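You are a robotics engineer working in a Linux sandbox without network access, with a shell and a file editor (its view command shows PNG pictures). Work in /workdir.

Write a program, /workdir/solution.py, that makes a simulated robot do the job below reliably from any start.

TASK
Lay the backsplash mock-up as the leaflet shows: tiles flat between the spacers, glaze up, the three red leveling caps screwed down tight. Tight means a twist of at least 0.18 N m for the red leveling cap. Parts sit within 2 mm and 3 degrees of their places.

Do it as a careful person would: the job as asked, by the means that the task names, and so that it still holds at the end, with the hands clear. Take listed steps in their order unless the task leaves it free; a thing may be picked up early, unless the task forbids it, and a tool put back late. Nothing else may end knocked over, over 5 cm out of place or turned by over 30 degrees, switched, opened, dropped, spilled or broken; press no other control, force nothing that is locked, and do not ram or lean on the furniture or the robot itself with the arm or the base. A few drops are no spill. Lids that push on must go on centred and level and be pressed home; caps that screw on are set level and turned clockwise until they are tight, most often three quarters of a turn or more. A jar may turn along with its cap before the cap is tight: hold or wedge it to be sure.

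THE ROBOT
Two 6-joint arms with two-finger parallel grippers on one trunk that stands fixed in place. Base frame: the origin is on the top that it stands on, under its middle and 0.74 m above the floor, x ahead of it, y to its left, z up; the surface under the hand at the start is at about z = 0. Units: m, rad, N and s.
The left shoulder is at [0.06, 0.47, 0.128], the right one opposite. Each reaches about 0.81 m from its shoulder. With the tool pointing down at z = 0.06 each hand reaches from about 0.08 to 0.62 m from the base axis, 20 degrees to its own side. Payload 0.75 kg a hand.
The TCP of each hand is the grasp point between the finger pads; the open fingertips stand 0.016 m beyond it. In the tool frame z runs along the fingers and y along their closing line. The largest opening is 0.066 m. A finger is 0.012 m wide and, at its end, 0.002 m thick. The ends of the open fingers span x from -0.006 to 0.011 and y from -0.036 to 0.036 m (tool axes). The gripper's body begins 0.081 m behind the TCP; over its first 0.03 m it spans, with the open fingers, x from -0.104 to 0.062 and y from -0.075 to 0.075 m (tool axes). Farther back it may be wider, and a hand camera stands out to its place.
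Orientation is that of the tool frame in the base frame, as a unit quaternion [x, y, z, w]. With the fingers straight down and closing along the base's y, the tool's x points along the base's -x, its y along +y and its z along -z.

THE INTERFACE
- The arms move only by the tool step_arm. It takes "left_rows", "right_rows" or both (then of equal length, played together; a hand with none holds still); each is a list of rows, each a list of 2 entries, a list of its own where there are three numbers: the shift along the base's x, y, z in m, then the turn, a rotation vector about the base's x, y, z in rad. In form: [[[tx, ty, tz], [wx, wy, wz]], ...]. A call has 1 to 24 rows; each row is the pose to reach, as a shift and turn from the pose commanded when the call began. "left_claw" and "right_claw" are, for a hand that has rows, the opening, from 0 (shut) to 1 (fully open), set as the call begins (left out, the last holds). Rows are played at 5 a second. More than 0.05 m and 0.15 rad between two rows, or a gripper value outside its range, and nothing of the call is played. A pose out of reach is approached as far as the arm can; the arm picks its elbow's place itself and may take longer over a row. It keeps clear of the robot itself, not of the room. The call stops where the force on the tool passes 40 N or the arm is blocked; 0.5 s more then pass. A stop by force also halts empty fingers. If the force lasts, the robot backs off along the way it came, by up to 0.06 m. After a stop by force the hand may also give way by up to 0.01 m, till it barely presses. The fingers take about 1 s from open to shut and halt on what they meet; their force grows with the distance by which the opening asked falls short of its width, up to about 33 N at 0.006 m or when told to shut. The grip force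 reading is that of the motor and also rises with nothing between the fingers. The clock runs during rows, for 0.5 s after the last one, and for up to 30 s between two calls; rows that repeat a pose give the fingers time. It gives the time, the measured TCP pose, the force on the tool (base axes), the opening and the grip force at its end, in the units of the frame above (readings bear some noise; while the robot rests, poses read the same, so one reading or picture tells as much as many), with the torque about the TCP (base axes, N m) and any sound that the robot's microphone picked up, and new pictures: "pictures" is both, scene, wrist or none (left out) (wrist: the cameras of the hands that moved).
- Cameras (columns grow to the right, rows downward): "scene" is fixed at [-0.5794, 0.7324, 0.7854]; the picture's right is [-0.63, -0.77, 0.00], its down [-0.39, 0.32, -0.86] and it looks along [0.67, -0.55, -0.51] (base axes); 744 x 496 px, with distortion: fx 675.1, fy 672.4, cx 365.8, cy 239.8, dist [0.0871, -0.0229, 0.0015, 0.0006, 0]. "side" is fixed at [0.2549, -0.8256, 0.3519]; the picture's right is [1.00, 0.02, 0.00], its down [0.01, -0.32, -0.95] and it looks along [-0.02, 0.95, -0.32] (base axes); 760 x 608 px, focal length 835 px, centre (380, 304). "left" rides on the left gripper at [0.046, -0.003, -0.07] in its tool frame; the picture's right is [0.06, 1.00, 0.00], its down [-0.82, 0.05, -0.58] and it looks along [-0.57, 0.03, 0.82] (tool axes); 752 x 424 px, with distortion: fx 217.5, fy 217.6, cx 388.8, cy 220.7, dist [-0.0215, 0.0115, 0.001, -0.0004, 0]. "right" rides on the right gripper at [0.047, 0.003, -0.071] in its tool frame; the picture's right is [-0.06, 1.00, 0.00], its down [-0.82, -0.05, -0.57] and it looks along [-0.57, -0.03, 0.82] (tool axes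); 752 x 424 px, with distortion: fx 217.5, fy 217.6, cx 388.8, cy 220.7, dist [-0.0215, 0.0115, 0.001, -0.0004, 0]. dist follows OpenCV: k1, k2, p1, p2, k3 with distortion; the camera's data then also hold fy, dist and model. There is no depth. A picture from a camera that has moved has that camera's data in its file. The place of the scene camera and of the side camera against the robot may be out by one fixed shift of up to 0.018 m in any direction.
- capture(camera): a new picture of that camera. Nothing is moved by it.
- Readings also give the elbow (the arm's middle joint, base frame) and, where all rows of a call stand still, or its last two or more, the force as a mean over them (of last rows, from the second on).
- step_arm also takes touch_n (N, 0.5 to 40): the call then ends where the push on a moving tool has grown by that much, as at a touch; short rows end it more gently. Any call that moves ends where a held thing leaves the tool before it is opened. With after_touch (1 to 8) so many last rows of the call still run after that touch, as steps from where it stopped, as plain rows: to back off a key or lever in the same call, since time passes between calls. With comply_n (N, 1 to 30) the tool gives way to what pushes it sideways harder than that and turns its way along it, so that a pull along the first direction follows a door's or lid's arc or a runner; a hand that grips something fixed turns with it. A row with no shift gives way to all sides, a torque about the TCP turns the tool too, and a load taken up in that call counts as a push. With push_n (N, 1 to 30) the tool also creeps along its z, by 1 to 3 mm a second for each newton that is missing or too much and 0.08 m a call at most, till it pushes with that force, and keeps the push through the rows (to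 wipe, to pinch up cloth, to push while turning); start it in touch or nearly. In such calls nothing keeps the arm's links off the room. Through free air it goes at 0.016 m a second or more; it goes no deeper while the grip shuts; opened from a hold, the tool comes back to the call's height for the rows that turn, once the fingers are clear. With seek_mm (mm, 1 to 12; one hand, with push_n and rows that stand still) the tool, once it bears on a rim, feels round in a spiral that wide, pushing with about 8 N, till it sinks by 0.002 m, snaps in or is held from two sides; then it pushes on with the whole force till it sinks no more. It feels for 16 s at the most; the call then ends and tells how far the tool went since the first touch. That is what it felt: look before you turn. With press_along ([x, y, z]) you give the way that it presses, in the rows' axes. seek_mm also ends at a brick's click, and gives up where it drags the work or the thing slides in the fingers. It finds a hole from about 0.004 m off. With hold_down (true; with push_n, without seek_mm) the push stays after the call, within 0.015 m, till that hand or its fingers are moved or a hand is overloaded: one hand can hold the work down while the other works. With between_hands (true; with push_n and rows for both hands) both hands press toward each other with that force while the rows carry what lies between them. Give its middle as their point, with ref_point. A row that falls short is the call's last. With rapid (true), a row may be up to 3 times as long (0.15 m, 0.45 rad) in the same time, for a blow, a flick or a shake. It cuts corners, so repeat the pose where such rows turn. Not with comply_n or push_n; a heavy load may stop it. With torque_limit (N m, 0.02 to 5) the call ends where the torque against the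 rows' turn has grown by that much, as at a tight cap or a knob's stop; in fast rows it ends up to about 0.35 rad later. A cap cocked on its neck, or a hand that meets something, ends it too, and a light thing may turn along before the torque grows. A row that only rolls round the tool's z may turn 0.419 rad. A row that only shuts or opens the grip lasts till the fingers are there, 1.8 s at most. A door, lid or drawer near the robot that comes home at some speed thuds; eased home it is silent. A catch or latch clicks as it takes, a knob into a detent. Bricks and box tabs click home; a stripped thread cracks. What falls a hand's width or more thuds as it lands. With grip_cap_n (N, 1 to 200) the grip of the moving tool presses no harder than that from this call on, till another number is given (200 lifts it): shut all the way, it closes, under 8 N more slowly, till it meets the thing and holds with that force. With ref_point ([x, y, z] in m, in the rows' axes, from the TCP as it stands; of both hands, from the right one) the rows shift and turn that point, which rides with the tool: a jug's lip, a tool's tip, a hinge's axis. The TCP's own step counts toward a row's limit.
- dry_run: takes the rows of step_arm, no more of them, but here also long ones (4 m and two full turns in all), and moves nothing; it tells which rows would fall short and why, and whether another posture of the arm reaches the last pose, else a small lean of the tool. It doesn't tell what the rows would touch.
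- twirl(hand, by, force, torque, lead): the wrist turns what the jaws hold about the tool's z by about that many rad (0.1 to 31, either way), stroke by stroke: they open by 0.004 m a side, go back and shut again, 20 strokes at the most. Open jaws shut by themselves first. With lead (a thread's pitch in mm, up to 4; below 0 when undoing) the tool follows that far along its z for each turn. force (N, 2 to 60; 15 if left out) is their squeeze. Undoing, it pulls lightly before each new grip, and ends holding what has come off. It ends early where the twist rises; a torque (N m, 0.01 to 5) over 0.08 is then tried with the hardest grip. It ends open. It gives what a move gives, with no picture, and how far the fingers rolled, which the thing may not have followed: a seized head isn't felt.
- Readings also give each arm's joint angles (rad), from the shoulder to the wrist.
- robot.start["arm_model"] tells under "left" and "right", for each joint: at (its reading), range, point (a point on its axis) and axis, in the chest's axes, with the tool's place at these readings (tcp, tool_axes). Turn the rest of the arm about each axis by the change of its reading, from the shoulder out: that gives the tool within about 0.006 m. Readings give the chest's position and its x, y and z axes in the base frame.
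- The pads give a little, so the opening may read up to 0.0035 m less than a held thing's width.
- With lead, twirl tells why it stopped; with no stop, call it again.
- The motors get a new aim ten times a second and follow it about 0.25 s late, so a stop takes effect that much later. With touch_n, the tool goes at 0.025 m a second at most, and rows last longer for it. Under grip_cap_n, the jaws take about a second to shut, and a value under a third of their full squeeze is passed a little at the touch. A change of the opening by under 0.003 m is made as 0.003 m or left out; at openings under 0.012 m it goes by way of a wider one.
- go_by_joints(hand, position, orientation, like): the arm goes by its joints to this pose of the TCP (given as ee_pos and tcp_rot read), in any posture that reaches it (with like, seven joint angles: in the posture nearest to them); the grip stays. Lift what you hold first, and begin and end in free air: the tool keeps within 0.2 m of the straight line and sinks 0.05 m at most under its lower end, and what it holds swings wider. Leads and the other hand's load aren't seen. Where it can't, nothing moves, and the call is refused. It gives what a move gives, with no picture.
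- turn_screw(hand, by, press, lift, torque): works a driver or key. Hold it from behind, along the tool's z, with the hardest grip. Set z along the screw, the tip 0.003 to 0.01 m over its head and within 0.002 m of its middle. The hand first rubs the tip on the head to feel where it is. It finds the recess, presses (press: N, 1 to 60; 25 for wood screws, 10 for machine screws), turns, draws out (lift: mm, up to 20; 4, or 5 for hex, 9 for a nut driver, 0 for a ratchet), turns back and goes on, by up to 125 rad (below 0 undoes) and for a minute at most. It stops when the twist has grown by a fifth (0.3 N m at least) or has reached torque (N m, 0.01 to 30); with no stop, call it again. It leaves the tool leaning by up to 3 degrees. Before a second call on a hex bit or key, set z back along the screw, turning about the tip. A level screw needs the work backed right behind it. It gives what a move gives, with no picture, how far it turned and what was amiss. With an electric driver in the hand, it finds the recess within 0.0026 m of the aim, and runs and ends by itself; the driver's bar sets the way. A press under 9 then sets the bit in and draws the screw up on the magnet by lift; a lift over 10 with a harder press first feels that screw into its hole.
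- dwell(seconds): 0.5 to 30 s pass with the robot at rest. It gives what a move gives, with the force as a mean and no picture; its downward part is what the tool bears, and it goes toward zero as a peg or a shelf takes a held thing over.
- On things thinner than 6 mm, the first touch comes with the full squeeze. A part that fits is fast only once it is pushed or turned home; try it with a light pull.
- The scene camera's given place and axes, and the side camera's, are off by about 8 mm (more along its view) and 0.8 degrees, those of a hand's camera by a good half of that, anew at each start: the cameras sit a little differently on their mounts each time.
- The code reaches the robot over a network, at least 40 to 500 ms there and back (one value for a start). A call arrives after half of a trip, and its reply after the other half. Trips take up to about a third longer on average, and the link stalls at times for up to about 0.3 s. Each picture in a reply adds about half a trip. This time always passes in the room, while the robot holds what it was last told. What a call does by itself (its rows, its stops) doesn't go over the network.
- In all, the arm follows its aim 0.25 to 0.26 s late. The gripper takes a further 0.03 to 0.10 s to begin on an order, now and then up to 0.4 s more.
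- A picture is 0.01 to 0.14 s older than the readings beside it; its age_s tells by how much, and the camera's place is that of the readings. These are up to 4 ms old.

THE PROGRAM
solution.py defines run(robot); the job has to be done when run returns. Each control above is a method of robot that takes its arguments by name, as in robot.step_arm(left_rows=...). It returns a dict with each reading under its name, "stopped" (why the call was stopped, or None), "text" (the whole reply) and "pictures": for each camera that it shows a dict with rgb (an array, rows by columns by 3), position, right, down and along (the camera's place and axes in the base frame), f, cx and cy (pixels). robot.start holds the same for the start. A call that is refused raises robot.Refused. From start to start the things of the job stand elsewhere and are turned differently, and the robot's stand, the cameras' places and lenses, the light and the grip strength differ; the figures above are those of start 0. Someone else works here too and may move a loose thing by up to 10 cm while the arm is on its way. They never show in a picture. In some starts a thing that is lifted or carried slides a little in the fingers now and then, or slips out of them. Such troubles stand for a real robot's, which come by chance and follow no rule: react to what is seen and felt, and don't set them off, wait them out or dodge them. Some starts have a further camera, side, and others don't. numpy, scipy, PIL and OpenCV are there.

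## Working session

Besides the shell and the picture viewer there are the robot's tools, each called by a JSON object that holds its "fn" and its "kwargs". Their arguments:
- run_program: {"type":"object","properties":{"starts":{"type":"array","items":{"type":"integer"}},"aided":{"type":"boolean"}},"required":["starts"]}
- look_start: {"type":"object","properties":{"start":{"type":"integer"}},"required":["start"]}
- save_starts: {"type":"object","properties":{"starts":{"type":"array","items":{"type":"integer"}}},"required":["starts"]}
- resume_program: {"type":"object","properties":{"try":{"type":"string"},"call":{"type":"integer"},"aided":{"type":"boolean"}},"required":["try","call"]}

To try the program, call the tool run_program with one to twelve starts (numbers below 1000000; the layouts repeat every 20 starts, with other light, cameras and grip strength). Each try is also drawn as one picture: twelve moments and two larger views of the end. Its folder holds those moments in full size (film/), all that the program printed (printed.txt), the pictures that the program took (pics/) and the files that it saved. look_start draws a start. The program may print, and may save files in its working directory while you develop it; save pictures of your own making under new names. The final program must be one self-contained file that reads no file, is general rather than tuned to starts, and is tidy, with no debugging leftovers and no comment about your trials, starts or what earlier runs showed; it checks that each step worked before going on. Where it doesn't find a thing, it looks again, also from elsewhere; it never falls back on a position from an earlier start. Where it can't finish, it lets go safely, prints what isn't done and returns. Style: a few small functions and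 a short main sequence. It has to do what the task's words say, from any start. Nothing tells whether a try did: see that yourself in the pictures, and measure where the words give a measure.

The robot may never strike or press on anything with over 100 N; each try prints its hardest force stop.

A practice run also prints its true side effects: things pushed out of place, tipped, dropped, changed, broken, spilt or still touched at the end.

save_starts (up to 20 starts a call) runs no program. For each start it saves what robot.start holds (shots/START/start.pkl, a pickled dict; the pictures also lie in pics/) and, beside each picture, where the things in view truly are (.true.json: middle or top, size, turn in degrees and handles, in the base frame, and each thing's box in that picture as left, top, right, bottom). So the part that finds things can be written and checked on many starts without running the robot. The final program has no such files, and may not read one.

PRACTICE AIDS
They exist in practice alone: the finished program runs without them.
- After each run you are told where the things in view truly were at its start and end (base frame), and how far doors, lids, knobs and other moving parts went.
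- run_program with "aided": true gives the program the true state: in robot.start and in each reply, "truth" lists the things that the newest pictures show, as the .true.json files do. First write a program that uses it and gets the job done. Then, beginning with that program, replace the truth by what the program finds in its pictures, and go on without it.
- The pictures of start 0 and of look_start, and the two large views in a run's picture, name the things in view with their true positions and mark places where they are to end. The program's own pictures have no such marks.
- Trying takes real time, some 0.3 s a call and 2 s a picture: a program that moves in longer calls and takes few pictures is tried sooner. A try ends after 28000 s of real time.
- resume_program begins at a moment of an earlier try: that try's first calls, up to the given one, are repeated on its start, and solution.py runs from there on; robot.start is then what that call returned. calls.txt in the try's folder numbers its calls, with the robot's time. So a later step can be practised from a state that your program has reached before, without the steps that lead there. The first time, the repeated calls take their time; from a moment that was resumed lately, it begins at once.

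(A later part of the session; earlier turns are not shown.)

{"fn": "run_program", "kwargs": {"starts": [52,46,57,21,40,41,42,61,62,64,65,66], "aided": true}}

```text
start 52: the program ran to its end; ended at 1100 s after 662 calls; force stops 0; side effects: none; picture: runs/026_start52/film.png
truly, at the start (base frame, m): tile backer board middle [0.331, -0.009, 0.032], turned 173.0 degrees; white field tile middle [0.267, 0.36, 0.021], turned -88.0 degrees; white field tile middle [0.271, 0.228, 0.021], turned -88.0 degrees; white field tile middle [0.353, 0.231, 0.021], turned -88.0 degrees; white field tile middle [0.431, 0.365, 0.021], turned -88.0 degrees; green accent tile middle [0.349, 0.363, 0.021], turned -88.0 degrees; green half tile middle [0.368, -0.237, 0.021], turned -88.0 degrees; green half tile middle [0.371, -0.323, 0.021], turned -88.0 degrees; red leveling cap middle [0.283, -0.21, 0.026], turned -88.0 degrees; red leveling cap middle [0.285, -0.282, 0.026], turned -88.0 degrees; red leveling cap middle [0.286, -0.354, 0.026], turned -88.0 degrees; black accent tile middle [0.435, 0.233, 0.021], turned -88.0 degrees; small tile carrier middle [0.33, -0.281, 0.008], turned -88.0 degrees; tile leaflet middle [0.606, 0.02, 0.133], turned -91.0 degrees; wide tile carrier middle [0.351, 0.297, 0.008], turned -88.0 degrees; orange crew t-shirt middle [0.557, -0.418, 0.044], its own corners (two of the hem, then the upper outer ends) [[0.463, -0.425, 0.003], [0.567, -0.399, 0.002], [0.476, -0.546, 0.012], [0.488, -0.358, 0.001]], the middle of its top edge [0.667, -0.449, 0.005], 12% lying open
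truly, at the end (base frame, m): tile backer board middle [0.328, -0.008, 0.032], turned 174.0 degrees; white field tile middle [0.384, 0.033, 0.035], turned -6.0 degrees; white field tile middle [0.373, -0.069, 0.035], turned -6.0 degrees; white field tile middle [0.272, -0.058, 0.035], turned -6.0 degrees; white field tile middle [0.283, 0.043, 0.035], turned 174.0 degrees; green accent tile middle [0.328, -0.013, 0.035], turned -7.0 degrees; green half tile middle [0.404, -0.021, 0.035], turned 84.0 degrees; green half tile middle [0.252, -0.005, 0.035], turned -97.0 degrees; red leveling cap middle [0.381, 0.007, 0.056], turned 118.0 degrees; red leveling cap middle [0.28, 0.018, 0.056], turned 84.0 degrees; red leveling cap middle [0.325, -0.038, 0.056], turned 0.0 degrees; wide tile carrier middle [0.35, 0.297, 0.008], turned -88.0 degrees; small tile carrier middle [0.33, -0.281, 0.008], turned -88.0 degrees; black accent tile middle [0.434, 0.233, 0.021], turned -88.0 degrees; orange crew t-shirt middle [0.557, -0.418, 0.044], its own corners (two of the hem, then the upper outer ends) [[0.463, -0.425, 0.003], [0.567, -0.399, 0.002], [0.476, -0.546, 0.012], [0.488, -0.358, 0.001]], the middle of its top edge [0.667, -0.449, 0.005], 12% lying open; tile leaflet middle [0.606, 0.02, 0.133], turned -91.0 degrees

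start 46: the program ran to its end; ended at 1124 s after 716 calls; force stops 0; side effects: none; picture: runs/026_start46/film.png
truly, at the start (base frame, m): tile backer board middle [0.324, -0.01, 0.032], turned -91.0 degrees; white field tile middle [0.268, 0.366, 0.021], turned -90.0 degrees; white field tile middle [0.268, 0.234, 0.021], turned -90.0 degrees; white field tile middle [0.35, 0.234, 0.021], turned -90.0 degrees; white field tile middle [0.432, 0.366, 0.021], turned -90.0 degrees; green accent tile middle [0.35, 0.366, 0.021], turned -90.0 degrees; green half tile middle [0.368, -0.25, 0.021], turned -85.0 degrees; green half tile middle [0.376, -0.336, 0.021], turned -85.0 degrees; red leveling cap middle [0.288, -0.218, 0.026], turned -75.0 degrees; red leveling cap middle [0.287, -0.301, 0.026], turned -85.0 degrees; red leveling cap middle [0.283, -0.391, 0.026], turned -138.0 degrees; black accent tile middle [0.432, 0.234, 0.021], turned -90.0 degrees; tile leaflet middle [0.593, 0.007, 0.133], turned -88.0 degrees; wide tile carrier middle [0.35, 0.3, 0.008], turned -90.0 degrees; small tile carrier middle [0.332, -0.297, 0.008], turned -85.0 degrees; orange crew t-shirt middle [0.557, -0.418, 0.044], its own corners (two of the hem, then the upper outer ends) [[0.463, -0.425, 0.003], [0.567, -0.399, 0.002], [0.476, -0.546, 0.012], [0.488, -0.358, 0.001]], the middle of its top edge [0.667, -0.449, 0.005], 12% lying open
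truly, at the end (base frame, m): tile backer board middle [0.323, -0.011, 0.032], turned -92.0 degrees; white field tile middle [0.279, 0.041, 0.035], turned -92.0 degrees; white field tile middle [0.378, -0.064, 0.035], turned -92.0 degrees; white field tile middle [0.381, 0.038, 0.035], turned -92.0 degrees; white field tile middle [0.276, -0.06, 0.035], turned -92.0 degrees; green accent tile middle [0.328, -0.011, 0.035], turned -92.0 degrees; green half tile middle [0.331, 0.065, 0.035], turned 178.0 degrees; green half tile middle [0.326, -0.087, 0.035], turned 178.0 degrees; red leveling cap middle [0.305, 0.041, 0.056], turned 99.0 degrees; red leveling cap middle [0.354, -0.012, 0.056], turned 92.0 degrees; red leveling cap middle [0.301, -0.061, 0.056], turned -94.0 degrees; wide tile carrier middle [0.35, 0.3, 0.008], turned -90.0 degrees; small tile carrier middle [0.332, -0.297, 0.008], turned -85.0 degrees; black accent tile middle [0.432, 0.234, 0.021], turned -90.0 degrees; orange crew t-shirt middle [0.557, -0.418, 0.044], its own corners (two of the hem, then the upper outer ends) [[0.463, -0.425, 0.003], [0.567, -0.399, 0.002], [0.476, -0.546, 0.012], [0.488, -0.358, 0.001]], the middle of its top edge [0.667, -0.449, 0.005], 12% lying open; tile leaflet middle [0.593, 0.007, 0.133], turned -88.0 degrees

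start 57: the program ran to its end; ended at 1297 s after 664 calls; force stops 0; side effects: none; picture: runs/026_start57/film.png
truly, at the start (base frame, m): tile backer board middle [0.29, -0.046, 0.032], turned -19.0 degrees; white field tile middle [0.262, 0.317, 0.021], turned -87.0 degrees; white field tile middle [0.269, 0.185, 0.021], turned -87.0 degrees; white field tile middle [0.351, 0.189, 0.021], turned -87.0 degrees; white field tile middle [0.426, 0.325, 0.021], turned -87.0 degrees; green accent tile middle [0.344, 0.321, 0.021], turned -87.0 degrees; green half tile middle [0.39, -0.291, 0.021], turned -92.0 degrees; green half tile middle [0.379, -0.362, 0.021], turned -62.0 degrees; red leveling cap middle [0.306, -0.259, 0.026], turned -92.0 degrees; red leveling cap middle [0.289, -0.341, 0.026], turned 48.0 degrees; red leveling cap middle [0.301, -0.403, 0.026], turned -92.0 degrees; black accent tile middle [0.433, 0.194, 0.021], turned -87.0 degrees; wide tile carrier middle [0.347, 0.255, 0.008], turned -87.0 degrees; small tile carrier middle [0.348, -0.332, 0.008], turned -92.0 degrees; tile leaflet middle [0.612, -0.073, 0.133], turned -94.0 degrees
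truly, at the end (base frame, m): tile backer board middle [0.29, -0.047, 0.032], turned -19.0 degrees; white field tile middle [0.323, -0.106, 0.035], turned -19.0 degrees; white field tile middle [0.356, -0.01, 0.035], turned -18.0 degrees; white field tile middle [0.259, 0.023, 0.035], turned -18.0 degrees; white field tile middle [0.227, -0.074, 0.035], turned 161.0 degrees; green accent tile middle [0.292, -0.042, 0.035], turned 162.0 degrees; green half tile middle [0.364, -0.066, 0.035], turned -108.0 degrees; green half tile middle [0.219, -0.017, 0.035], turned -108.0 degrees; red leveling cap middle [0.3, -0.018, 0.056], turned 85.0 degrees; red leveling cap middle [0.332, -0.082, 0.056], turned -134.0 degrees; red leveling cap middle [0.235, -0.05, 0.056], turned 92.0 degrees; wide tile carrier middle [0.347, 0.255, 0.008], turned -87.0 degrees; small tile carrier middle [0.348, -0.332, 0.008], turned -92.0 degrees; black accent tile middle [0.433, 0.194, 0.021], turned -87.0 degrees; orange crew t-shirt middle [0.557, -0.468, 0.044], its own corners (two of the hem, then the upper outer ends) [[0.463, -0.475, 0.003], [0.567, -0.449, 0.002], [0.476, -0.596, 0.012], [0.488, -0.408, 0.001]], the middle of its top edge [0.667, -0.499, 0.005], 12% lying open; tile leaflet middle [0.612, -0.073, 0.133], turned -94.0 degrees

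start 21: the program ran to its end; ended at 1349 s after 763 calls; force stops 0; side effects: none; picture: runs/026_start21/film.png
truly, at the start (base frame, m): tile backer board middle [0.329, 0.011, 0.032], turned -93.0 degrees; white field tile middle [0.268, 0.366, 0.021], turned -90.0 degrees; white field tile middle [0.268, 0.234, 0.021], turned -90.0 degrees; white field tile middle [0.35, 0.234, 0.021], turned -90.0 degrees; white field tile middle [0.432, 0.366, 0.021], turned -90.0 degrees; green accent tile middle [0.35, 0.366, 0.021], turned -90.0 degrees; green half tile middle [0.374, -0.253, 0.021], turned -97.0 degrees; green half tile middle [0.364, -0.339, 0.021], turned -97.0 degrees; red leveling cap middle [0.293, -0.215, 0.026], turned -97.0 degrees; red leveling cap middle [0.284, -0.286, 0.026], turned -97.0 degrees; red leveling cap middle [0.276, -0.357, 0.026], turned -97.0 degrees; black accent tile middle [0.432, 0.234, 0.021], turned -90.0 degrees; small tile carrier middle [0.329, -0.291, 0.008], turned -97.0 degrees; wide tile carrier middle [0.35, 0.3, 0.008], turned -90.0 degrees; tile leaflet middle [0.583, 0.024, 0.133], turned -90.0 degrees; orange crew t-shirt middle [0.557, -0.418, 0.044], its own corners (two of the hem, then the upper outer ends) [[0.463, -0.425, 0.003], [0.567, -0.399, 0.002], [0.476, -0.546, 0.012], [0.488, -0.358, 0.001]], the middle of its top edge [0.667, -0.449, 0.005], 12% lying open
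truly, at the end (base frame, m): tile backer board middle [0.326, 0.015, 0.032], turned -92.0 degrees; white field tile middle [0.282, 0.067, 0.035], turned -91.0 degrees; white field tile middle [0.384, 0.064, 0.035], turned -91.0 degrees; white field tile middle [0.381, -0.037, 0.035], turned -92.0 degrees; white field tile middle [0.279, -0.035, 0.035], turned -92.0 degrees; green accent tile middle [0.331, 0.015, 0.035], turned -91.0 degrees; green half tile middle [0.333, 0.091, 0.035], turned 179.0 degrees; green half tile middle [0.329, -0.061, 0.035], turned 178.0 degrees; red leveling cap middle [0.307, 0.067, 0.056], turned 110.0 degrees; red leveling cap middle [0.357, 0.014, 0.056], turned 115.0 degrees; red leveling cap middle [0.304, -0.035, 0.056], turned 75.0 degrees; wide tile carrier middle [0.35, 0.3, 0.008], turned -90.0 degrees; small tile carrier middle [0.329, -0.291, 0.008], turned -97.0 degrees; black accent tile middle [0.432, 0.234, 0.021], turned -90.0 degrees; orange crew t-shirt middle [0.557, -0.418, 0.044], its own corners (two of the hem, then the upper outer ends) [[0.463, -0.425, 0.003], [0.567, -0.399, 0.002], [0.476, -0.546, 0.012], [0.488, -0.358, 0.001]], the middle of its top edge [0.667, -0.449, 0.005], 12% lying open; tile leaflet middle [0.583, 0.024, 0.133], turned -90.0 degrees

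start 40: the program ran to its end; ended at 1107 s after 652 calls; force stops 0; side effects: none; picture: runs/026_start40/film.png
truly, at the start (base frame, m): tile backer board middle [0.29, 0.007, 0.032], turned -94.0 degrees; white field tile middle [0.226, 0.373, 0.021], turned -92.0 degrees; white field tile middle [0.222, 0.241, 0.021], turned -92.0 degrees; white field tile middle [0.303, 0.238, 0.021], turned -92.0 degrees; white field tile middle [0.39, 0.367, 0.021], turned -92.0 degrees; green accent tile middle [0.308, 0.37, 0.021], turned -92.0 degrees; green half tile middle [0.337, -0.251, 0.021], turned 140.0 degrees; green half tile middle [0.341, -0.326, 0.021], turned -96.0 degrees; red leveling cap middle [0.269, -0.203, 0.026], turned -96.0 degrees; red leveling cap middle [0.261, -0.274, 0.026], turned -96.0 degrees; red leveling cap middle [0.253, -0.346, 0.026], turned -96.0 degrees; black accent tile middle [0.385, 0.235, 0.021], turned -92.0 degrees; small tile carrier middle [0.306, -0.279, 0.008], turned -96.0 degrees; tile leaflet middle [0.56, -0.038, 0.133], turned -86.0 degrees; wide tile carrier middle [0.306, 0.304, 0.008], turned -92.0 degrees; orange crew t-shirt middle [0.507, -0.418, 0.044], its own corners (two of the hem, then the upper outer ends) [[0.413, -0.425, 0.003], [0.517, -0.399, 0.002], [0.426, -0.546, 0.012], [0.438, -0.358, 0.001]], the middle of its top edge [0.617, -0.449, 0.005], 12% lying open
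truly, at the end (base frame, m): tile backer board middle [0.287, 0.004, 0.032], turned -94.0 degrees; white field tile middle [0.246, 0.058, 0.035], turned -94.0 degrees; white field tile middle [0.348, 0.05, 0.035], turned -94.0 degrees; white field tile middle [0.339, -0.051, 0.035], turned -95.0 degrees; white field tile middle [0.237, -0.044, 0.035], turned -95.0 degrees; green accent tile middle [0.293, 0.003, 0.035], turned -94.0 degrees; green half tile middle [0.299, 0.079, 0.035], turned 86.0 degrees; green half tile middle [0.287, -0.073, 0.035], turned -95.0 degrees; red leveling cap middle [0.271, 0.056, 0.056], turned 46.0 degrees; red leveling cap middle [0.318, 0.001, 0.056], turned 75.0 degrees; red leveling cap middle [0.263, -0.046, 0.056], turned 85.0 degrees; wide tile carrier middle [0.306, 0.304, 0.008], turned -92.0 degrees; black accent tile middle [0.386, 0.235, 0.021], turned -92.0 degrees; small tile carrier middle [0.307, -0.279, 0.008], turned -96.0 degrees; orange crew t-shirt middle [0.507, -0.418, 0.044], its own corners (two of the hem, then the upper outer ends) [[0.413, -0.425, 0.003], [0.517, -0.399, 0.002], [0.426, -0.546, 0.012], [0.438, -0.358, 0.001]], the middle of its top edge [0.617, -0.449, 0.005], 12% lying open; tile leaflet middle [0.56, -0.038, 0.133], turned -86.0 degrees

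start 41: the program ran to its end; ended at 1170 s after 704 calls; force stops 0; side effects: none; picture: runs/026_start41/film.png
truly, at the start (base frame, m): tile backer board middle [0.329, 0.011, 0.032], turned -93.0 degrees; white field tile middle [0.268, 0.366, 0.021], turned -90.0 degrees; white field tile middle [0.268, 0.234, 0.021], turned -90.0 degrees; white field tile middle [0.35, 0.234, 0.021], turned -90.0 degrees; white field tile middle [0.432, 0.366, 0.021], turned -90.0 degrees; green accent tile middle [0.35, 0.366, 0.021], turned -90.0 degrees; green half tile middle [0.374, -0.253, 0.021], turned -97.0 degrees; green half tile middle [0.364, -0.339, 0.021], turned -97.0 degrees; red leveling cap middle [0.293, -0.215, 0.026], turned -97.0 degrees; red leveling cap middle [0.284, -0.286, 0.026], turned -97.0 degrees; red leveling cap middle [0.276, -0.357, 0.026], turned -97.0 degrees; small tile carrier middle [0.329, -0.291, 0.008], turned -97.0 degrees; black accent tile middle [0.432, 0.234, 0.021], turned -90.0 degrees; wide tile carrier middle [0.35, 0.3, 0.008], turned -90.0 degrees; tile leaflet middle [0.583, 0.024, 0.133], turned -90.0 degrees; orange crew t-shirt middle [0.557, -0.418, 0.044], its own corners (two of the hem, then the upper outer ends) [[0.463, -0.425, 0.003], [0.567, -0.399, 0.002], [0.476, -0.546, 0.012], [0.488, -0.358, 0.001]], the middle of its top edge [0.667, -0.449, 0.005], 12% lying open
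truly, at the end (base frame, m): tile backer board middle [0.326, 0.009, 0.032], turned -93.0 degrees; white field tile middle [0.283, 0.063, 0.035], turned -93.0 degrees; white field tile middle [0.385, 0.057, 0.035], turned -93.0 degrees; white field tile middle [0.379, -0.044, 0.035], turned -93.0 degrees; white field tile middle [0.277, -0.039, 0.035], turned -93.0 degrees; green accent tile middle [0.331, 0.009, 0.035], turned -93.0 degrees; green half tile middle [0.335, 0.085, 0.035], turned 177.0 degrees; green half tile middle [0.327, -0.068, 0.035], turned 177.0 degrees; red leveling cap middle [0.308, 0.061, 0.056], turned 114.0 degrees; red leveling cap middle [0.356, 0.007, 0.056], turned 114.0 degrees; red leveling cap middle [0.303, -0.041, 0.056], turned 76.0 degrees; wide tile carrier middle [0.35, 0.3, 0.008], turned -90.0 degrees; small tile carrier middle [0.329, -0.291, 0.008], turned -97.0 degrees; black accent tile middle [0.432, 0.234, 0.021], turned -90.0 degrees; orange crew t-shirt middle [0.557, -0.418, 0.044], its own corners (two of the hem, then the upper outer ends) [[0.463, -0.425, 0.003], [0.567, -0.399, 0.002], [0.476, -0.546, 0.012], [0.488, -0.358, 0.001]], the middle of its top edge [0.667, -0.449, 0.005], 12% lying open; tile leaflet middle [0.583, 0.024, 0.133], turned -90.0 degrees

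start 42: the program ran to its end; ended at 1113 s after 643 calls; force stops 0; side effects: none; picture: runs/026_start42/film.png
truly, at the start (base frame, m): tile backer board middle [0.317, -0.005, 0.032], turned 176.0 degrees; white field tile middle [0.277, 0.362, 0.021], turned -91.0 degrees; white field tile middle [0.275, 0.23, 0.021], turned -91.0 degrees; white field tile middle [0.357, 0.229, 0.021], turned -91.0 degrees; white field tile middle [0.441, 0.361, 0.021], turned -91.0 degrees; green accent tile middle [0.359, 0.361, 0.021], turned -91.0 degrees; green half tile middle [0.376, -0.229, 0.021], turned -86.0 degrees; green half tile middle [0.382, -0.315, 0.021], turned -86.0 degrees; red leveling cap middle [0.289, -0.206, 0.026], turned -86.0 degrees; red leveling cap middle [0.294, -0.278, 0.026], turned -86.0 degrees; red leveling cap middle [0.28, -0.364, 0.026], turned 78.0 degrees; small tile carrier middle [0.339, -0.275, 0.008], turned -86.0 degrees; black accent tile middle [0.439, 0.229, 0.021], turned -91.0 degrees; wide tile carrier middle [0.358, 0.295, 0.008], turned -91.0 degrees; tile leaflet middle [0.609, 0.056, 0.133], turned -88.0 degrees; orange crew t-shirt middle [0.557, -0.418, 0.044], its own corners (two of the hem, then the upper outer ends) [[0.463, -0.425, 0.003], [0.567, -0.399, 0.002], [0.476, -0.546, 0.012], [0.488, -0.358, 0.001]], the middle of its top edge [0.667, -0.449, 0.005], 12% lying open
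truly, at the end (base frame, m): tile backer board middle [0.317, -0.005, 0.032], turned 175.0 degrees; white field tile middle [0.27, 0.045, 0.035], turned -5.0 degrees; white field tile middle [0.364, -0.065, 0.035], turned -4.0 degrees; white field tile middle [0.262, -0.057, 0.035], turned -5.0 degrees; white field tile middle [0.372, 0.037, 0.035], turned -5.0 degrees; green accent tile middle [0.316, -0.011, 0.035], turned -5.0 degrees; green half tile middle [0.24, -0.004, 0.035], turned -95.0 degrees; green half tile middle [0.393, -0.017, 0.035], turned 86.0 degrees; red leveling cap middle [0.37, 0.011, 0.056], turned 88.0 degrees; red leveling cap middle [0.268, 0.019, 0.056], turned 91.0 degrees; red leveling cap middle [0.315, -0.036, 0.056], turned -100.0 degrees; wide tile carrier middle [0.358, 0.295, 0.008], turned -91.0 degrees; small tile carrier middle [0.339, -0.275, 0.008], turned -86.0 degrees; black accent tile middle [0.439, 0.229, 0.021], turned -91.0 degrees; orange crew t-shirt middle [0.557, -0.418, 0.044], its own corners (two of the hem, then the upper outer ends) [[0.463, -0.425, 0.003], [0.567, -0.399, 0.002], [0.476, -0.546, 0.012], [0.488, -0.358, 0.001]], the middle of its top edge [0.667, -0.449, 0.005], 12% lying open; tile leaflet middle [0.609, 0.056, 0.133], turned -88.0 degrees

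start 61: the program ran to its end; ended at 1154 s after 686 calls; force stops 0; side effects: none; picture: runs/026_start61/film.png
truly, at the start (base frame, m): tile backer board middle [0.329, 0.011, 0.032], turned -93.0 degrees; white field tile middle [0.268, 0.366, 0.021], turned -90.0 degrees; white field tile middle [0.268, 0.234, 0.021], turned -90.0 degrees; white field tile middle [0.35, 0.234, 0.021], turned -90.0 degrees; white field tile middle [0.432, 0.366, 0.021], turned -90.0 degrees; green accent tile middle [0.35, 0.366, 0.021], turned -90.0 degrees; green half tile middle [0.374, -0.253, 0.021], turned -97.0 degrees; green half tile middle [0.364, -0.339, 0.021], turned -97.0 degrees; red leveling cap middle [0.293, -0.215, 0.026], turned -97.0 degrees; red leveling cap middle [0.284, -0.286, 0.026], turned -97.0 degrees; red leveling cap middle [0.276, -0.357, 0.026], turned -97.0 degrees; small tile carrier middle [0.329, -0.291, 0.008], turned -97.0 degrees; black accent tile middle [0.432, 0.234, 0.021], turned -90.0 degrees; tile leaflet middle [0.583, 0.024, 0.133], turned -90.0 degrees; wide tile carrier middle [0.35, 0.3, 0.008], turned -90.0 degrees; orange crew t-shirt middle [0.557, -0.418, 0.044], its own corners (two of the hem, then the upper outer ends) [[0.463, -0.425, 0.003], [0.567, -0.399, 0.002], [0.476, -0.546, 0.012], [0.488, -0.358, 0.001]], the middle of its top edge [0.667, -0.449, 0.005], 12% lying open
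truly, at the end (base frame, m): tile backer board middle [0.326, 0.013, 0.032], turned -92.0 degrees; white field tile middle [0.282, 0.067, 0.035], turned -92.0 degrees; white field tile middle [0.384, 0.062, 0.035], turned -92.0 degrees; white field tile middle [0.38, -0.039, 0.035], turned -92.0 degrees; white field tile middle [0.278, -0.035, 0.035], turned -92.0 degrees; green accent tile middle [0.331, 0.013, 0.035], turned -92.0 degrees; green half tile middle [0.334, 0.089, 0.035], turned 178.0 degrees; green half tile middle [0.328, -0.063, 0.035], turned 178.0 degrees; red leveling cap middle [0.308, 0.065, 0.056], turned 115.0 degrees; red leveling cap middle [0.357, 0.012, 0.056], turned 113.0 degrees; red leveling cap middle [0.304, -0.037, 0.056], turned 77.0 degrees; wide tile carrier middle [0.35, 0.3, 0.008], turned -90.0 degrees; small tile carrier middle [0.329, -0.291, 0.008], turned -97.0 degrees; black accent tile middle [0.432, 0.234, 0.021], turned -90.0 degrees; orange crew t-shirt middle [0.557, -0.418, 0.044], its own corners (two of the hem, then the upper outer ends) [[0.463, -0.425, 0.003], [0.567, -0.399, 0.002], [0.476, -0.546, 0.012], [0.488, -0.358, 0.001]], the middle of its top edge [0.667, -0.449, 0.005], 12% lying open; tile leaflet middle [0.583, 0.024, 0.133], turned -90.0 degrees

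start 62: the program ran to its end; ended at 1240 s after 662 calls; force stops 0; side effects: none; picture: runs/026_start62/film.png
truly, at the start (base frame, m): tile backer board middle [0.317, -0.005, 0.032], turned 176.0 degrees; white field tile middle [0.277, 0.362, 0.021], turned -91.0 degrees; white field tile middle [0.275, 0.23, 0.021], turned -91.0 degrees; white field tile middle [0.357, 0.229, 0.021], turned -91.0 degrees; white field tile middle [0.441, 0.361, 0.021], turned -91.0 degrees; green accent tile middle [0.359, 0.361, 0.021], turned -91.0 degrees; green half tile middle [0.376, -0.229, 0.021], turned -86.0 degrees; green half tile middle [0.382, -0.315, 0.021], turned -86.0 degrees; red leveling cap middle [0.289, -0.206, 0.026], turned -86.0 degrees; red leveling cap middle [0.294, -0.278, 0.026], turned -86.0 degrees; red leveling cap middle [0.28, -0.364, 0.026], turned 78.0 degrees; black accent tile middle [0.439, 0.229, 0.021], turned -91.0 degrees; wide tile carrier middle [0.358, 0.295, 0.008], turned -91.0 degrees; small tile carrier middle [0.339, -0.275, 0.008], turned -86.0 degrees; tile leaflet middle [0.609, 0.056, 0.133], turned -88.0 degrees; orange crew t-shirt middle [0.557, -0.418, 0.044], its own corners (two of the hem, then the upper outer ends) [[0.463, -0.425, 0.003], [0.567, -0.399, 0.002], [0.476, -0.546, 0.012], [0.488, -0.358, 0.001]], the middle of its top edge [0.667, -0.449, 0.005], 12% lying open
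truly, at the end (base frame, m): tile backer board middle [0.316, -0.005, 0.032], turned 176.0 degrees; white field tile middle [0.268, 0.045, 0.035], turned -4.0 degrees; white field tile middle [0.363, -0.063, 0.035], turned -4.0 degrees; white field tile middle [0.261, -0.057, 0.035], turned -4.0 degrees; white field tile middle [0.369, 0.038, 0.035], turned -4.0 degrees; green accent tile middle [0.315, -0.009, 0.035], turned -4.0 degrees; green half tile middle [0.239, -0.005, 0.035], turned -94.0 degrees; green half tile middle [0.391, -0.015, 0.035], turned 86.0 degrees; red leveling cap middle [0.368, 0.013, 0.056], turned 73.0 degrees; red leveling cap middle [0.266, 0.019, 0.056], turned 88.0 degrees; red leveling cap middle [0.314, -0.035, 0.056], turned -110.0 degrees; wide tile carrier middle [0.358, 0.295, 0.008], turned -91.0 degrees; small tile carrier middle [0.339, -0.275, 0.008], turned -86.0 degrees; black accent tile middle [0.439, 0.228, 0.021], turned -91.0 degrees; orange crew t-shirt middle [0.557, -0.418, 0.044], its own corners (two of the hem, then the upper outer ends) [[0.463, -0.425, 0.003], [0.567, -0.399, 0.002], [0.476, -0.546, 0.012], [0.488, -0.358, 0.001]], the middle of its top edge [0.667, -0.449, 0.005], 12% lying open; tile leaflet middle [0.609, 0.056, 0.133], turned -88.0 degrees

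start 64: the program ran to its end; ended at 1108 s after 639 calls; force stops 0; side effects: none; picture: runs/026_start64/film.png
truly, at the start (base frame, m): tile backer board middle [0.31, 0.003, 0.032], turned -89.0 degrees; white field tile middle [0.274, 0.369, 0.021], turned -88.0 degrees; white field tile middle [0.277, 0.237, 0.021], turned -88.0 degrees; white field tile middle [0.359, 0.239, 0.021], turned -88.0 degrees; white field tile middle [0.437, 0.373, 0.021], turned -88.0 degrees; green accent tile middle [0.355, 0.371, 0.021], turned -88.0 degrees; green half tile middle [0.4, -0.236, 0.021], turned -113.0 degrees; green half tile middle [0.38, -0.323, 0.021], turned -90.0 degrees; red leveling cap middle [0.277, -0.212, 0.026], turned -153.0 degrees; red leveling cap middle [0.302, -0.292, 0.026], turned -47.0 degrees; red leveling cap middle [0.295, -0.352, 0.026], turned -90.0 degrees; small tile carrier middle [0.34, -0.28, 0.008], turned -90.0 degrees; black accent tile middle [0.441, 0.241, 0.021], turned -88.0 degrees; wide tile carrier middle [0.357, 0.305, 0.008], turned -88.0 degrees; tile leaflet middle [0.601, 0.049, 0.133], turned -91.0 degrees; orange crew t-shirt middle [0.557, -0.418, 0.044], its own corners (two of the hem, then the upper outer ends) [[0.463, -0.425, 0.003], [0.567, -0.399, 0.002], [0.476, -0.546, 0.012], [0.488, -0.358, 0.001]], the middle of its top edge [0.667, -0.449, 0.005], 12% lying open
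truly, at the end (base frame, m): tile backer board middle [0.309, 0.002, 0.032], turned -89.0 degrees; white field tile middle [0.264, -0.049, 0.035], turned -90.0 degrees; white field tile middle [0.366, -0.048, 0.035], turned -90.0 degrees; white field tile middle [0.365, 0.054, 0.035], turned -90.0 degrees; white field tile middle [0.263, 0.053, 0.035], turned 90.0 degrees; green accent tile middle [0.314, 0.003, 0.035], turned -89.0 degrees; green half tile middle [0.314, 0.079, 0.035], turned 91.0 degrees; green half tile middle [0.315, -0.074, 0.035], turned -180.0 degrees; red leveling cap middle [0.288, 0.053, 0.056], turned -15.0 degrees; red leveling cap middle [0.34, 0.003, 0.056], turned 117.0 degrees; red leveling cap middle [0.289, -0.049, 0.056], turned 83.0 degrees; wide tile carrier middle [0.357, 0.305, 0.008], turned -88.0 degrees; small tile carrier middle [0.337, -0.278, 0.008], turned -92.0 degrees; black accent tile middle [0.441, 0.241, 0.021], turned -88.0 degrees; orange crew t-shirt middle [0.557, -0.418, 0.044], its own corners (two of the hem, then the upper outer ends) [[0.463, -0.425, 0.003], [0.567, -0.399, 0.002], [0.476, -0.546, 0.012], [0.488, -0.358, 0.001]], the middle of its top edge [0.667, -0.449, 0.005], 12% lying open; tile leaflet middle [0.601, 0.049, 0.133], turned -91.0 degrees

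start 65: the program ran to its end; ended at 1072 s after 675 calls; force stops 0; side effects: none; picture: runs/026_start65/film.png
truly, at the start (base frame, m): tile backer board middle [0.295, -0.005, 0.032], turned 169.0 degrees; white field tile middle [0.276, 0.366, 0.021], turned -90.0 degrees; white field tile middle [0.276, 0.234, 0.021], turned -90.0 degrees; white field tile middle [0.358, 0.234, 0.021], turned -90.0 degrees; white field tile middle [0.44, 0.367, 0.021], turned -90.0 degrees; green accent tile middle [0.358, 0.366, 0.021], turned -90.0 degrees; green half tile middle [0.352, -0.262, 0.021], turned -80.0 degrees; green half tile middle [0.376, -0.335, 0.021], turned -151.0 degrees; red leveling cap middle [0.263, -0.249, 0.026], turned -80.0 degrees; red leveling cap middle [0.286, -0.302, 0.026], turned 159.0 degrees; red leveling cap middle [0.289, -0.39, 0.026], turned -80.0 degrees; small tile carrier middle [0.32, -0.312, 0.008], turned -80.0 degrees; black accent tile middle [0.44, 0.235, 0.021], turned -90.0 degrees; wide tile carrier middle [0.358, 0.3, 0.008], turned -90.0 degrees; tile leaflet middle [0.601, 0.023, 0.133], turned -88.0 degrees; orange crew t-shirt middle [0.557, -0.418, 0.044], its own corners (two of the hem, then the upper outer ends) [[0.463, -0.425, 0.003], [0.567, -0.399, 0.002], [0.476, -0.546, 0.012], [0.488, -0.358, 0.001]], the middle of its top edge [0.667, -0.449, 0.005], 12% lying open
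truly, at the end (base frame, m): tile backer board middle [0.294, -0.01, 0.032], turned 168.0 degrees; white field tile middle [0.254, 0.046, 0.035], turned -12.0 degrees; white field tile middle [0.233, -0.054, 0.035], turned -12.0 degrees; white field tile middle [0.333, -0.075, 0.035], turned -12.0 degrees; white field tile middle [0.354, 0.025, 0.035], turned -12.0 degrees; green accent tile middle [0.293, -0.015, 0.035], turned -12.0 degrees; green half tile middle [0.368, -0.031, 0.035], turned -102.0 degrees; green half tile middle [0.218, 0.001, 0.035], turned 168.0 degrees; red leveling cap middle [0.348, 0.0, 0.056], turned 61.0 degrees; red leveling cap middle [0.249, 0.021, 0.056], turned -25.0 degrees; red leveling cap middle [0.288, -0.04, 0.056], turned 93.0 degrees; wide tile carrier middle [0.358, 0.3, 0.008], turned -89.0 degrees; small tile carrier middle [0.32, -0.312, 0.008], turned -80.0 degrees; black accent tile middle [0.44, 0.235, 0.021], turned -89.0 degrees; orange crew t-shirt middle [0.557, -0.418, 0.044], its own corners (two of the hem, then the upper outer ends) [[0.463, -0.425, 0.003], [0.567, -0.399, 0.002], [0.476, -0.546, 0.012], [0.488, -0.358, 0.001]], the middle of its top edge [0.667, -0.449, 0.005], 12% lying open; tile leaflet middle [0.601, 0.023, 0.133], turned -88.0 degrees

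start 66: the program ran to its end; ended at 1366 s after 697 calls; force stops 0; side effects: none; picture: runs/026_start66/film.png
truly, at the start (base frame, m): tile backer board middle [0.324, -0.01, 0.032], turned -91.0 degrees; white field tile middle [0.268, 0.366, 0.021], turned -90.0 degrees; white field tile middle [0.268, 0.234, 0.021], turned -90.0 degrees; white field tile middle [0.35, 0.234, 0.021], turned -90.0 degrees; white field tile middle [0.432, 0.366, 0.021], turned -90.0 degrees; green accent tile middle [0.35, 0.366, 0.021], turned -90.0 degrees; green half tile middle [0.368, -0.25, 0.021], turned -85.0 degrees; green half tile middle [0.376, -0.336, 0.021], turned -85.0 degrees; red leveling cap middle [0.288, -0.218, 0.026], turned -75.0 degrees; red leveling cap middle [0.287, -0.301, 0.026], turned -85.0 degrees; red leveling cap middle [0.283, -0.391, 0.026], turned -138.0 degrees; small tile carrier middle [0.332, -0.297, 0.008], turned -85.0 degrees; black accent tile middle [0.432, 0.234, 0.021], turned -90.0 degrees; wide tile carrier middle [0.35, 0.3, 0.008], turned -90.0 degrees; tile leaflet middle [0.593, 0.007, 0.133], turned -88.0 degrees; orange crew t-shirt middle [0.557, -0.418, 0.044], its own corners (two of the hem, then the upper outer ends) [[0.463, -0.425, 0.003], [0.567, -0.399, 0.002], [0.476, -0.546, 0.012], [0.488, -0.358, 0.001]], the middle of its top edge [0.667, -0.449, 0.005], 12% lying open
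truly, at the end (base frame, m): tile backer board middle [0.322, -0.01, 0.032], turned -92.0 degrees; white field tile middle [0.277, 0.043, 0.035], turned -92.0 degrees; white field tile middle [0.376, -0.063, 0.035], turned -92.0 degrees; white field tile middle [0.379, 0.039, 0.035], turned -92.0 degrees; white field tile middle [0.274, -0.059, 0.035], turned -92.0 degrees; green accent tile middle [0.327, -0.01, 0.035], turned -92.0 degrees; green half tile middle [0.33, 0.066, 0.035], turned 179.0 degrees; green half tile middle [0.324, -0.086, 0.035], turned 178.0 degrees; red leveling cap middle [0.303, 0.042, 0.056], turned 99.0 degrees; red leveling cap middle [0.352, -0.011, 0.056], turned 36.0 degrees; red leveling cap middle [0.299, -0.06, 0.056], turned 36.0 degrees; wide tile carrier middle [0.35, 0.3, 0.008], turned -90.0 degrees; small tile carrier middle [0.332, -0.297, 0.008], turned -85.0 degrees; black accent tile middle [0.432, 0.234, 0.021], turned -90.0 degrees; orange crew t-shirt middle [0.557, -0.418, 0.044], its own corners (two of the hem, then the upper outer ends) [[0.463, -0.425, 0.003], [0.567, -0.399, 0.002], [0.476, -0.546, 0.012], [0.488, -0.358, 0.001]], the middle of its top edge [0.667, -0.449, 0.005], 12% lying open; tile leaflet middle [0.593, 0.007, 0.133], turned -88.0 degrees
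```

```bash
cd /workdir && python dev/sum.py 026 | grep -v ' true \[.*tight'; for r in runs/026_*; do echo $r; for s in left right; do grep "heading $s" $r/say.txt | awk '{printf "%s ", $NF}' | cut -c1-200; echo; done; done
```

```text
026_start21 Wr.. W.. A. Hr.. H.. W.. W.. Cr.... Cr.... C.... twist 0.39 0.34 0.34 push z -4.1..2.1 [1348] real 1659 cpu 73
     C [834] TROUBLE the leveling cap is not where it was seen
026_start40 Wr.. W. A.. Hr.. H.. W.. W.. Cr.... C.... C.... twist 0.34 0.33 0.34 push z -3.8..1.6 [1106] real 1452 cpu 67
026_start41 Wr.. W.. A. Hr.. H.. W.. W.. Cr.... Cr.... C.... twist 0.35 0.37 0.39 push z -3.6..3.0 [1170] real 1547 cpu 70
026_start42 Wr.. Wr.. A. H.. H.. W. W.. Cr.... C.... C.... twist 0.39 0.38 0.33 0.37 push z -2.3..2.7 [1113] real 1455 cpu 70
026_start46 Wr.. W.. A. Hr.. H.. Wr.. W.. Cr.... C.... C..... twist 0.48 0.35 0.33 push z -3.4..1.6 [1124] real 1492 cpu 71
026_start52 Wr. Wr.. A. H.. H.. W. W.. Cr.... C..... C.... twist 0.33 0.33 0.33 0.36 push z -2.7..2.2 [1100] real 1530 cpu 79
026_start57 Wr. W.. Ar.. H.. H.. Wr. Wr.. C.... C.... C.... twist 0.37 0.38 0.34 push z -1.4..2.9 [1297] real 1619 cpu 67
026_start61 Wr. W.. A. Hr.. H.. W... W.. Cr.... Cr.... C.... twist 0.34 0.33 0.34 push z -4.1..1.9 [1154] real 1496 cpu 67
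026_start62 Wr.. Wr.. A. H.. H.. W. W.. Cr.... C.... C.... twist 0.42 0.36 0.36 push z -2.0..3.5 [1240] real 1556 cpu 72
     W [662] STOP left stopped in row 6 (left hand): the held thing left the tool; the commanded pose is now the measured one
     W [668] TROUBLE the white tile is not in the fingers
026_start64 Wr.. W.. A. Hr.. H.. W. W. Cr.... C.... C.... twist 0.37 0.39 0.34 push z -3.4..0.8 [1108] real 1457 cpu 62
     C [938] TROUBLE the leveling cap is not where it was seen
026_start65 Wrr.. W.. A.. H.. H.. W.. W. C.... C.... C.... twist 0.33 0.35 0.42 push z -1.9..2.7 [1072] real 1392 cpu 78
     W [44] STOP left stopped in row 6 (left hand): the held thing left the tool; the commanded pose is now the measured one
     Wr [50] TROUBLE the white tile is not in the fingers
     A [320] STOP left stopped in row 5 (left hand): the held thing left the tool; the commanded pose is now the measured one
     A [326] TROUBLE the green accent tile is not in the fingers
026_start66 Wr.. W... A. Hr.. H.. Wr. W. Cr.... C.... C.... twist 0.37 0.43 0.40 push z -4.1..6.1 [1366] real 1696 cpu 74
     C [865] TROUBLE the leveling cap is not where it was seen
runs/026_start21
1.5 1.9 1.9 2.4 2.4 2.4 2.4 2.4 2.3 2.4 2.4 2.4 2.5 2.6 2.6 2.6 2.6 2.6 2.6 2.6 2.6 2.6 2.6 2.6 2.6 2.6 2.6 2.6 2.6 2.6 2.6 2.6 2.6 2.5 2.5 2.5 2.5 2.5 2.5 2.5 2.5 2.5 2.5 2.5 2.5 2.5 2.5 2.5 2.5 2.5 

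-3.8 -4.2 -4.6 -4.6 -4.6 -4.6 -4.6 -4.6 -4.7 -4.7 -4.7 -4.7 -4.7 -4.7 -4.7 -4.7 -4.7 -4.7 -4.7 -4.7 -4.7 -4.7 -4.7 -4.7 -4.7 -4.7 -4.7 -4.7 -4.7 

runs/026_start40
0.1 -0.4 -0.4 -1.3 -1.3 -1.3 -1.3 -1.4 -1.4 -1.4 -1.4 -1.4 -1.4 -1.4 -1.6 -1.6 -1.6 -1.6 -1.6 -1.6 -1.5 -1.5 -1.5 -1.5 -1.5 -1.5 -1.5 -1.5 -1.5 -1.5 -1.5 -1.5 -1.5 -1.5 -1.5 -1.5 -1.5 -1.5 -1.5 -1.5 

2.1 1.9 1.0 1.0 1.0 1.0 1.0 1.0 0.6 0.6 0.6 0.6 0.6 0.6 0.6 0.6 0.6 0.6 0.6 0.6 0.6 0.6 0.6 0.6 0.6 0.5 0.5 0.5 0.5 0.5 0.5 0.5 

runs/026_start41
1.6 1.9 1.9 2.4 2.4 2.4 2.4 2.3 2.3 2.4 2.4 2.4 2.4 2.5 2.5 2.5 2.6 2.6 2.6 2.6 2.6 2.6 2.6 2.6 2.5 2.5 2.6 2.6 2.6 2.6 2.6 2.6 2.6 2.6 2.6 2.6 2.6 2.6 2.6 2.6 2.6 2.6 2.6 2.6 2.6 2.6 2.6 2.6 

-3.7 -4.0 -4.5 -4.5 -4.5 -4.5 -4.5 -4.5 -4.6 -4.6 -4.6 -4.6 -4.6 -4.6 -4.6 -4.6 -4.7 -4.7 -4.7 -4.7 -4.7 -4.7 -4.7 -4.7 -4.7 -4.7 -4.7 

runs/026_start42
-1.0 -1.9 -1.9 -1.9 -1.9 -2.1 -2.1 -2.0 -2.0 -2.2 -2.2 -2.2 -2.1 -2.2 -2.2 -2.2 -2.2 -2.2 -2.2 -2.2 -2.2 -2.2 -2.2 -2.2 -2.2 -2.2 -2.2 

-0.3 0.1 0.1 0.1 0.1 0.1 0.1 0.1 0.1 0.1 0.1 0.1 0.1 0.1 0.1 0.1 0.1 0.1 0.1 0.1 0.1 0.1 0.1 0.1 0.1 0.1 0.1 0.1 0.1 0.1 0.1 0.1 0.1 0.1 0.1 0.1 0.1 0.1 0.1 0.1 0.1 0.1 0.1 

runs/026_start46
0.1 -0.1 -0.1 -0.2 -0.2 -0.2 -0.2 -0.1 -0.1 -0.2 -0.2 -0.1 -0.1 -0.2 -0.3 -0.3 -0.3 -0.3 -0.3 -0.3 -0.3 -0.3 -0.3 -0.3 -0.3 -0.3 -0.3 -0.3 -0.3 -0.3 -0.3 -0.3 -0.3 -0.3 -0.3 -0.3 

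4.5 5.1 5.6 5.6 5.6 5.7 5.7 5.7 5.8 5.8 5.9 5.9 5.9 5.9 5.9 5.9 5.9 5.9 5.9 5.9 5.9 5.9 5.9 5.8 5.8 5.8 5.8 5.8 5.8 5.8 5.8 5.8 5.8 5.8 5.8 5.8 5.8 5.8 5.8 5.8 

runs/026_start52
-1.4 -2.1 -2.1 -2.1 -2.1 -2.2 -2.2 -2.1 -2.1 -2.2 -2.2 -2.2 -2.2 -2.3 -2.3 -2.3 -2.2 -2.2 -2.2 -2.2 -2.0 -2.0 -2.0 -2.0 -2.0 -2.0 -2.0 

-4.5 -5.3 -6.0 -6.0 -6.0 -6.0 -6.2 -6.2 -6.2 -6.2 -6.2 -6.2 -6.2 -6.1 -6.1 -6.1 -6.1 -6.1 -6.1 -6.2 -6.2 -6.2 -6.2 -6.2 -6.2 -6.2 -6.2 -6.2 -6.2 -6.2 -6.2 -6.2 -6.2 -6.2 -6.2 -6.2 -6.2 -6.2 -6.2 -6.2 

runs/026_start57
6.1 6.5 6.5 6.5 6.5 6.4 6.4 6.4 6.4 6.4 6.4 6.4 6.4 6.4 6.4 

2.0 1.9 1.6 1.6 1.6 1.5 1.4 1.4 1.4 1.4 1.3 1.3 1.3 1.2 1.2 1.2 1.2 1.2 1.2 1.0 1.0 1.0 1.0 1.0 0.9 1.0 1.0 1.0 0.9 0.9 0.9 0.9 0.9 0.9 0.9 0.9 0.9 0.9 0.9 0.9 0.9 0.9 0.9 0.9 0.9 0.9 0.9 0.9 0.9 0.9 

runs/026_start61
1.6 2.0 2.0 2.4 2.4 2.4 2.4 2.3 2.3 2.4 2.4 2.4 2.4 2.5 2.6 2.5 2.6 2.6 2.6 2.6 2.6 2.6 2.6 2.6 2.6 2.6 2.5 2.5 2.6 2.6 2.6 2.6 2.6 2.6 2.6 2.6 2.6 2.6 2.6 2.6 2.6 2.6 2.5 2.6 2.6 2.6 2.6 2.6 2.6 2.6 

-3.5 -3.9 -4.4 -4.4 -4.4 -4.4 -4.6 -4.6 -4.6 -4.6 -4.6 -4.6 -4.6 -4.6 -4.7 -4.7 -4.7 -4.7 -4.7 -4.7 -4.7 -4.7 -4.7 -4.7 -4.7 

runs/026_start62
-0.9 -1.8 -1.8 -1.8 -1.8 -1.9 -1.9 -1.9 -1.9 -2.0 -2.0 -2.0 -2.0 -1.9 -1.8 -1.9 -1.9 -1.9 -1.9 -1.9 -1.9 -1.9 -2.0 -2.0 -2.0 -2.0 -2.0 -2.0 -2.0 

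-0.4 -0.1 -0.1 -0.1 -0.0 -0.0 -0.0 -0.0 0.1 0.1 0.1 0.1 0.1 0.1 0.1 0.0 0.0 0.0 0.0 0.0 0.0 0.1 0.1 0.1 0.0 0.0 0.0 0.1 0.0 0.0 0.0 0.1 0.1 0.1 0.1 0.1 0.1 0.1 0.1 0.1 0.1 0.1 0.1 0.1 0.1 

runs/026_start64
-3.2 -3.6 -3.6 -4.1 -4.1 -4.1 -4.1 -4.1 -4.1 -4.1 -4.1 -4.1 -4.1 -4.1 -4.0 -4.0 -4.1 -4.1 -4.1 -4.1 -4.0 -4.0 -4.0 -4.0 -3.9 -3.9 -3.9 -3.9 -3.9 -3.9 -3.9 -3.9 -3.9 -3.9 -3.9 -3.9 -3.8 -3.8 

0.6 0.6 0.6 0.6 0.6 0.6 0.6 0.6 0.5 0.5 0.5 0.5 0.4 0.4 0.4 0.4 0.4 0.4 0.5 0.5 0.5 0.5 0.5 0.5 0.5 0.5 0.5 0.6 0.6 0.6 0.6 0.6 0.6 0.6 

runs/026_start65
-1.3 -1.6 -1.6 -1.6 -1.6 -1.6 -1.6 -1.5 -1.5 -1.5 -1.5 -1.5 -1.5 -1.5 -1.5 -1.4 -1.4 -1.4 -1.4 -1.4 -1.4 -1.4 -1.4 -1.4 -1.4 -1.3 -1.3 -1.2 -1.2 

-2.3 -2.4 -2.4 -2.6 -2.7 -2.7 -2.7 -2.7 -2.7 -2.7 -2.7 -2.7 -2.6 -2.6 -2.6 -2.6 -2.6 -2.6 -2.7 -2.7 -2.7 -2.7 -2.7 -2.7 -2.6 -2.6 -2.6 -2.6 -2.6 -2.6 -2.6 -2.6 -2.6 -2.6 -2.6 -2.6 -2.6 -2.6 -2.6 -2.6 

runs/026_start66
0.5 0.4 0.4 0.0 0.1 0.0 0.0 0.0 0.0 0.1 0.1 0.1 0.1 0.1 0.1 0.0 -0.1 -0.1 -0.1 -0.1 -0.1 -0.1 -0.2 -0.2 -0.2 -0.2 -0.2 -0.2 -0.1 -0.1 -0.0 -0.0 -0.0 -0.0 -0.0 -0.0 -0.0 -0.0 

4.3 4.8 5.4 5.4 5.4 5.4 5.4 5.4 5.7 5.7 5.8 5.8 5.8 5.8 5.8 5.8 5.7 5.7 5.7 5.7 5.7 5.6 5.6 5.5 5.5 5.6 5.6 5.6 5.6 5.6 5.6 5.6 5.5 5.5 5.5 5.5 5.5 5.5 5.5 
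```

```bash
cd /workdir && cat dev/drops.py; for r in runs/01[5-9]* runs/02*; do grep -H -e "left the tool" -e "not in the fingers" -e "slipped" $r/say.txt 2>/dev/null | cut -c6-150; done
```

```text
exec(open('/workdir/dev/lg.py').read())
import glob,os,re
for r in sorted(sum((glob.glob('/workdir/runs/%s*'%a) for a in sys.argv[1:]),[])):
    ev=[];kind=None;tp=0
    for l in open(r+'/say.txt'):
        t=float(l[1:l.index(']')]) if l[0]=='[' else 0
        m=re.search(r'pick (\w+) (.*) \S+$',l)
        if m: kind=m.group(2)
        if ' miss ' in l: tp=t
        if ('left the tool' in l and 'STOP' in l) or 'has slipped' in l or ('not in the fingers' in l and not (ev and t-ev[-1][0]<15)): ev.append((t,kind,tp))
    if not ev: continue
    L=load(os.path.basename(r))
    def th(e): return [x for x in (things(e) or []) if kind.split()[-2 if 'cap' in kind else 0] in x['name'] and kind.split()[-1]==x['name'].split()[-1]]
    for t,kind,tp in ev:
        bef=[tuple(x['centre']) for e in L.values() if e['t']<tp for x in th(e)][-40:]
        aft={(tuple(x['centre']),x['yaw'],x.get('tilt')) for e in L.values() if t+5<e['t']<t+45 for x in th(e)}
        new=[a for a in aft if all(norm(np.subtract(a[0],b))>.003 for b in bef) and a[0][2]<.07]
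        print(r[14:],t,'+%.0f'%(t-tp),kind,new[:2])
015_start0/say.txt:[200] TROUBLE the white tile is not in the fingers
015_start0/say.txt:[404] TROUBLE the white tile is not in the fingers
015_start4/say.txt:[564] TROUBLE the white tile is not in the fingers
016_start4/say.txt:[88] TROUBLE the white tile has slipped in the fingers
019_start3/say.txt:[242] TROUBLE the white tile is not in the fingers
019_start3/say.txt:[245] STOP right stopped in row 5 (right hand): the held thing left the tool; the commanded pose is now the measured one
022_start20/say.txt:[819] STOP left stopped in row 1 (left hand): the held thing left the tool; the commanded pose is now the measured one
022_start26/say.txt:[506] TROUBLE the white tile is not in the fingers
022_start26/say.txt:[549] TROUBLE the white tile is not in the fingers
022_start26/say.txt:[592] TROUBLE the white tile is not in the fingers
023_start22/say.txt:[806] STOP left stopped in row 5 (left hand): the held thing left the tool; the commanded pose is now the measured one
023_start22/say.txt:[810] TROUBLE the white tile is not in the fingers
023_start30/say.txt:[189] STOP left stopped in row 3 (left hand): the held thing left the tool; the commanded pose is now the measured one
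023_start30/say.txt:[190] TROUBLE the green accent tile is not in the fingers
023_start32/say.txt:[42] STOP left stopped in row 5 (left hand): the held thing left the tool; the commanded pose is now the measured one
023_start32/say.txt:[48] TROUBLE the white tile is not in the fingers
023_start32/say.txt:[433] STOP left stopped in row 3 (left hand): the held thing left the tool; the commanded pose is now the measured one
023_start32/say.txt:[434] TROUBLE the green accent tile is not in the fingers
023_start33/say.txt:[171] STOP left stopped in row 7 (left hand): the held thing left the tool; the commanded pose is now the measured one
023_start33/say.txt:[171] TROUBLE the left arm was stopped: stopped in row 7 (left hand): the held thing left the tool; the commanded pose is now
023_start33/say.txt:[213] STOP left stopped in row 6 (left hand): the held thing left the tool; the commanded pose is now the measured one
023_start33/say.txt:[219] TROUBLE the white tile is not in the fingers
023_start43/say.txt:[74] STOP right stopped in row 4 (right hand): the held thing left the tool; the commanded pose is now the measured one
023_start43/say.txt:[76] TROUBLE the white tile is not in the fingers
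024_start32/say.txt:[595] STOP left stopped in row 7 (left hand): the held thing left the tool; the commanded pose is now the measured one
024_start32/say.txt:[595] TROUBLE the left arm was stopped: stopped in row 7 (left hand): the held thing left the tool; the commanded pose is now
024_start32/say.txt:[948] STOP left stopped in row 16 (left hand): the held thing left the tool; the commanded pose is now the measured one
024_start44/say.txt:[432] STOP right stopped in row 6 (right hand): the held thing left the tool; the commanded pose is now the measured one
024_start44/say.txt:[436] TROUBLE the green half tile is not in the fingers
024_start44/say.txt:[491] STOP right stopped in row 5 (right hand): the held thing left the tool; the commanded pose is now the measured one
024_start44/say.txt:[495] TROUBLE the green half tile is not in the fingers
024_start47/say.txt:[85] STOP right stopped in row 4 (right hand): the held thing left the tool; the commanded pose is now the measured one
024_start47/say.txt:[88] TROUBLE the white tile is not in the fingers
024_start47/say.txt:[565] STOP left stopped in row 6 (left hand): the held thing left the tool; the commanded pose is now the measured one
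024_start47/say.txt:[571] TROUBLE the white tile is not in the fingers
024_start48/say.txt:[162] STOP left stopped in row 5 (left hand): the held thing left the tool; the commanded pose is now the measured one
024_start48/say.txt:[167] TROUBLE the white tile is not in the fingers
024_start49/say.txt:[173] STOP left stopped in row 3 (left hand): the held thing left the tool; the commanded pose is now the measured one
024_start49/say.txt:[174] TROUBLE the white tile is not in the fingers
025_start52/say.txt:[915] STOP left stopped in row 15 (left hand): the held thing left the tool; the commanded pose is now the measured one
025_start57/say.txt:[538] STOP right stopped in row 6 (right hand): the held thing left the tool; the commanded pose is now the measured one
025_start57/say.txt:[545] TROUBLE the green half tile is not in the fingers
025_start59/say.txt:[530] STOP right stopped in row 6 (right hand): the held thing left the tool; the commanded pose is now the measured one
025_start59/say.txt:[535] TROUBLE the green half tile is not in the fingers
026_start62/say.txt:[662] STOP left stopped in row 6 (left hand): the held thing left the tool; the commanded pose is now the measured one
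026_start62/say.txt:[668] TROUBLE the white tile is not in the fingers
026_start65/say.txt:[44] STOP left stopped in row 6 (left hand): the held thing left the tool; the commanded pose is now the measured one
026_start65/say.txt:[50] TROUBLE the white tile is not in the fingers
026_start65/say.txt:[320] STOP left stopped in row 5 (left hand): the held thing left the tool; the commanded pose is now the measured one
026_start65/say.txt:[326] TROUBLE the green accent tile is not in the fingers
```

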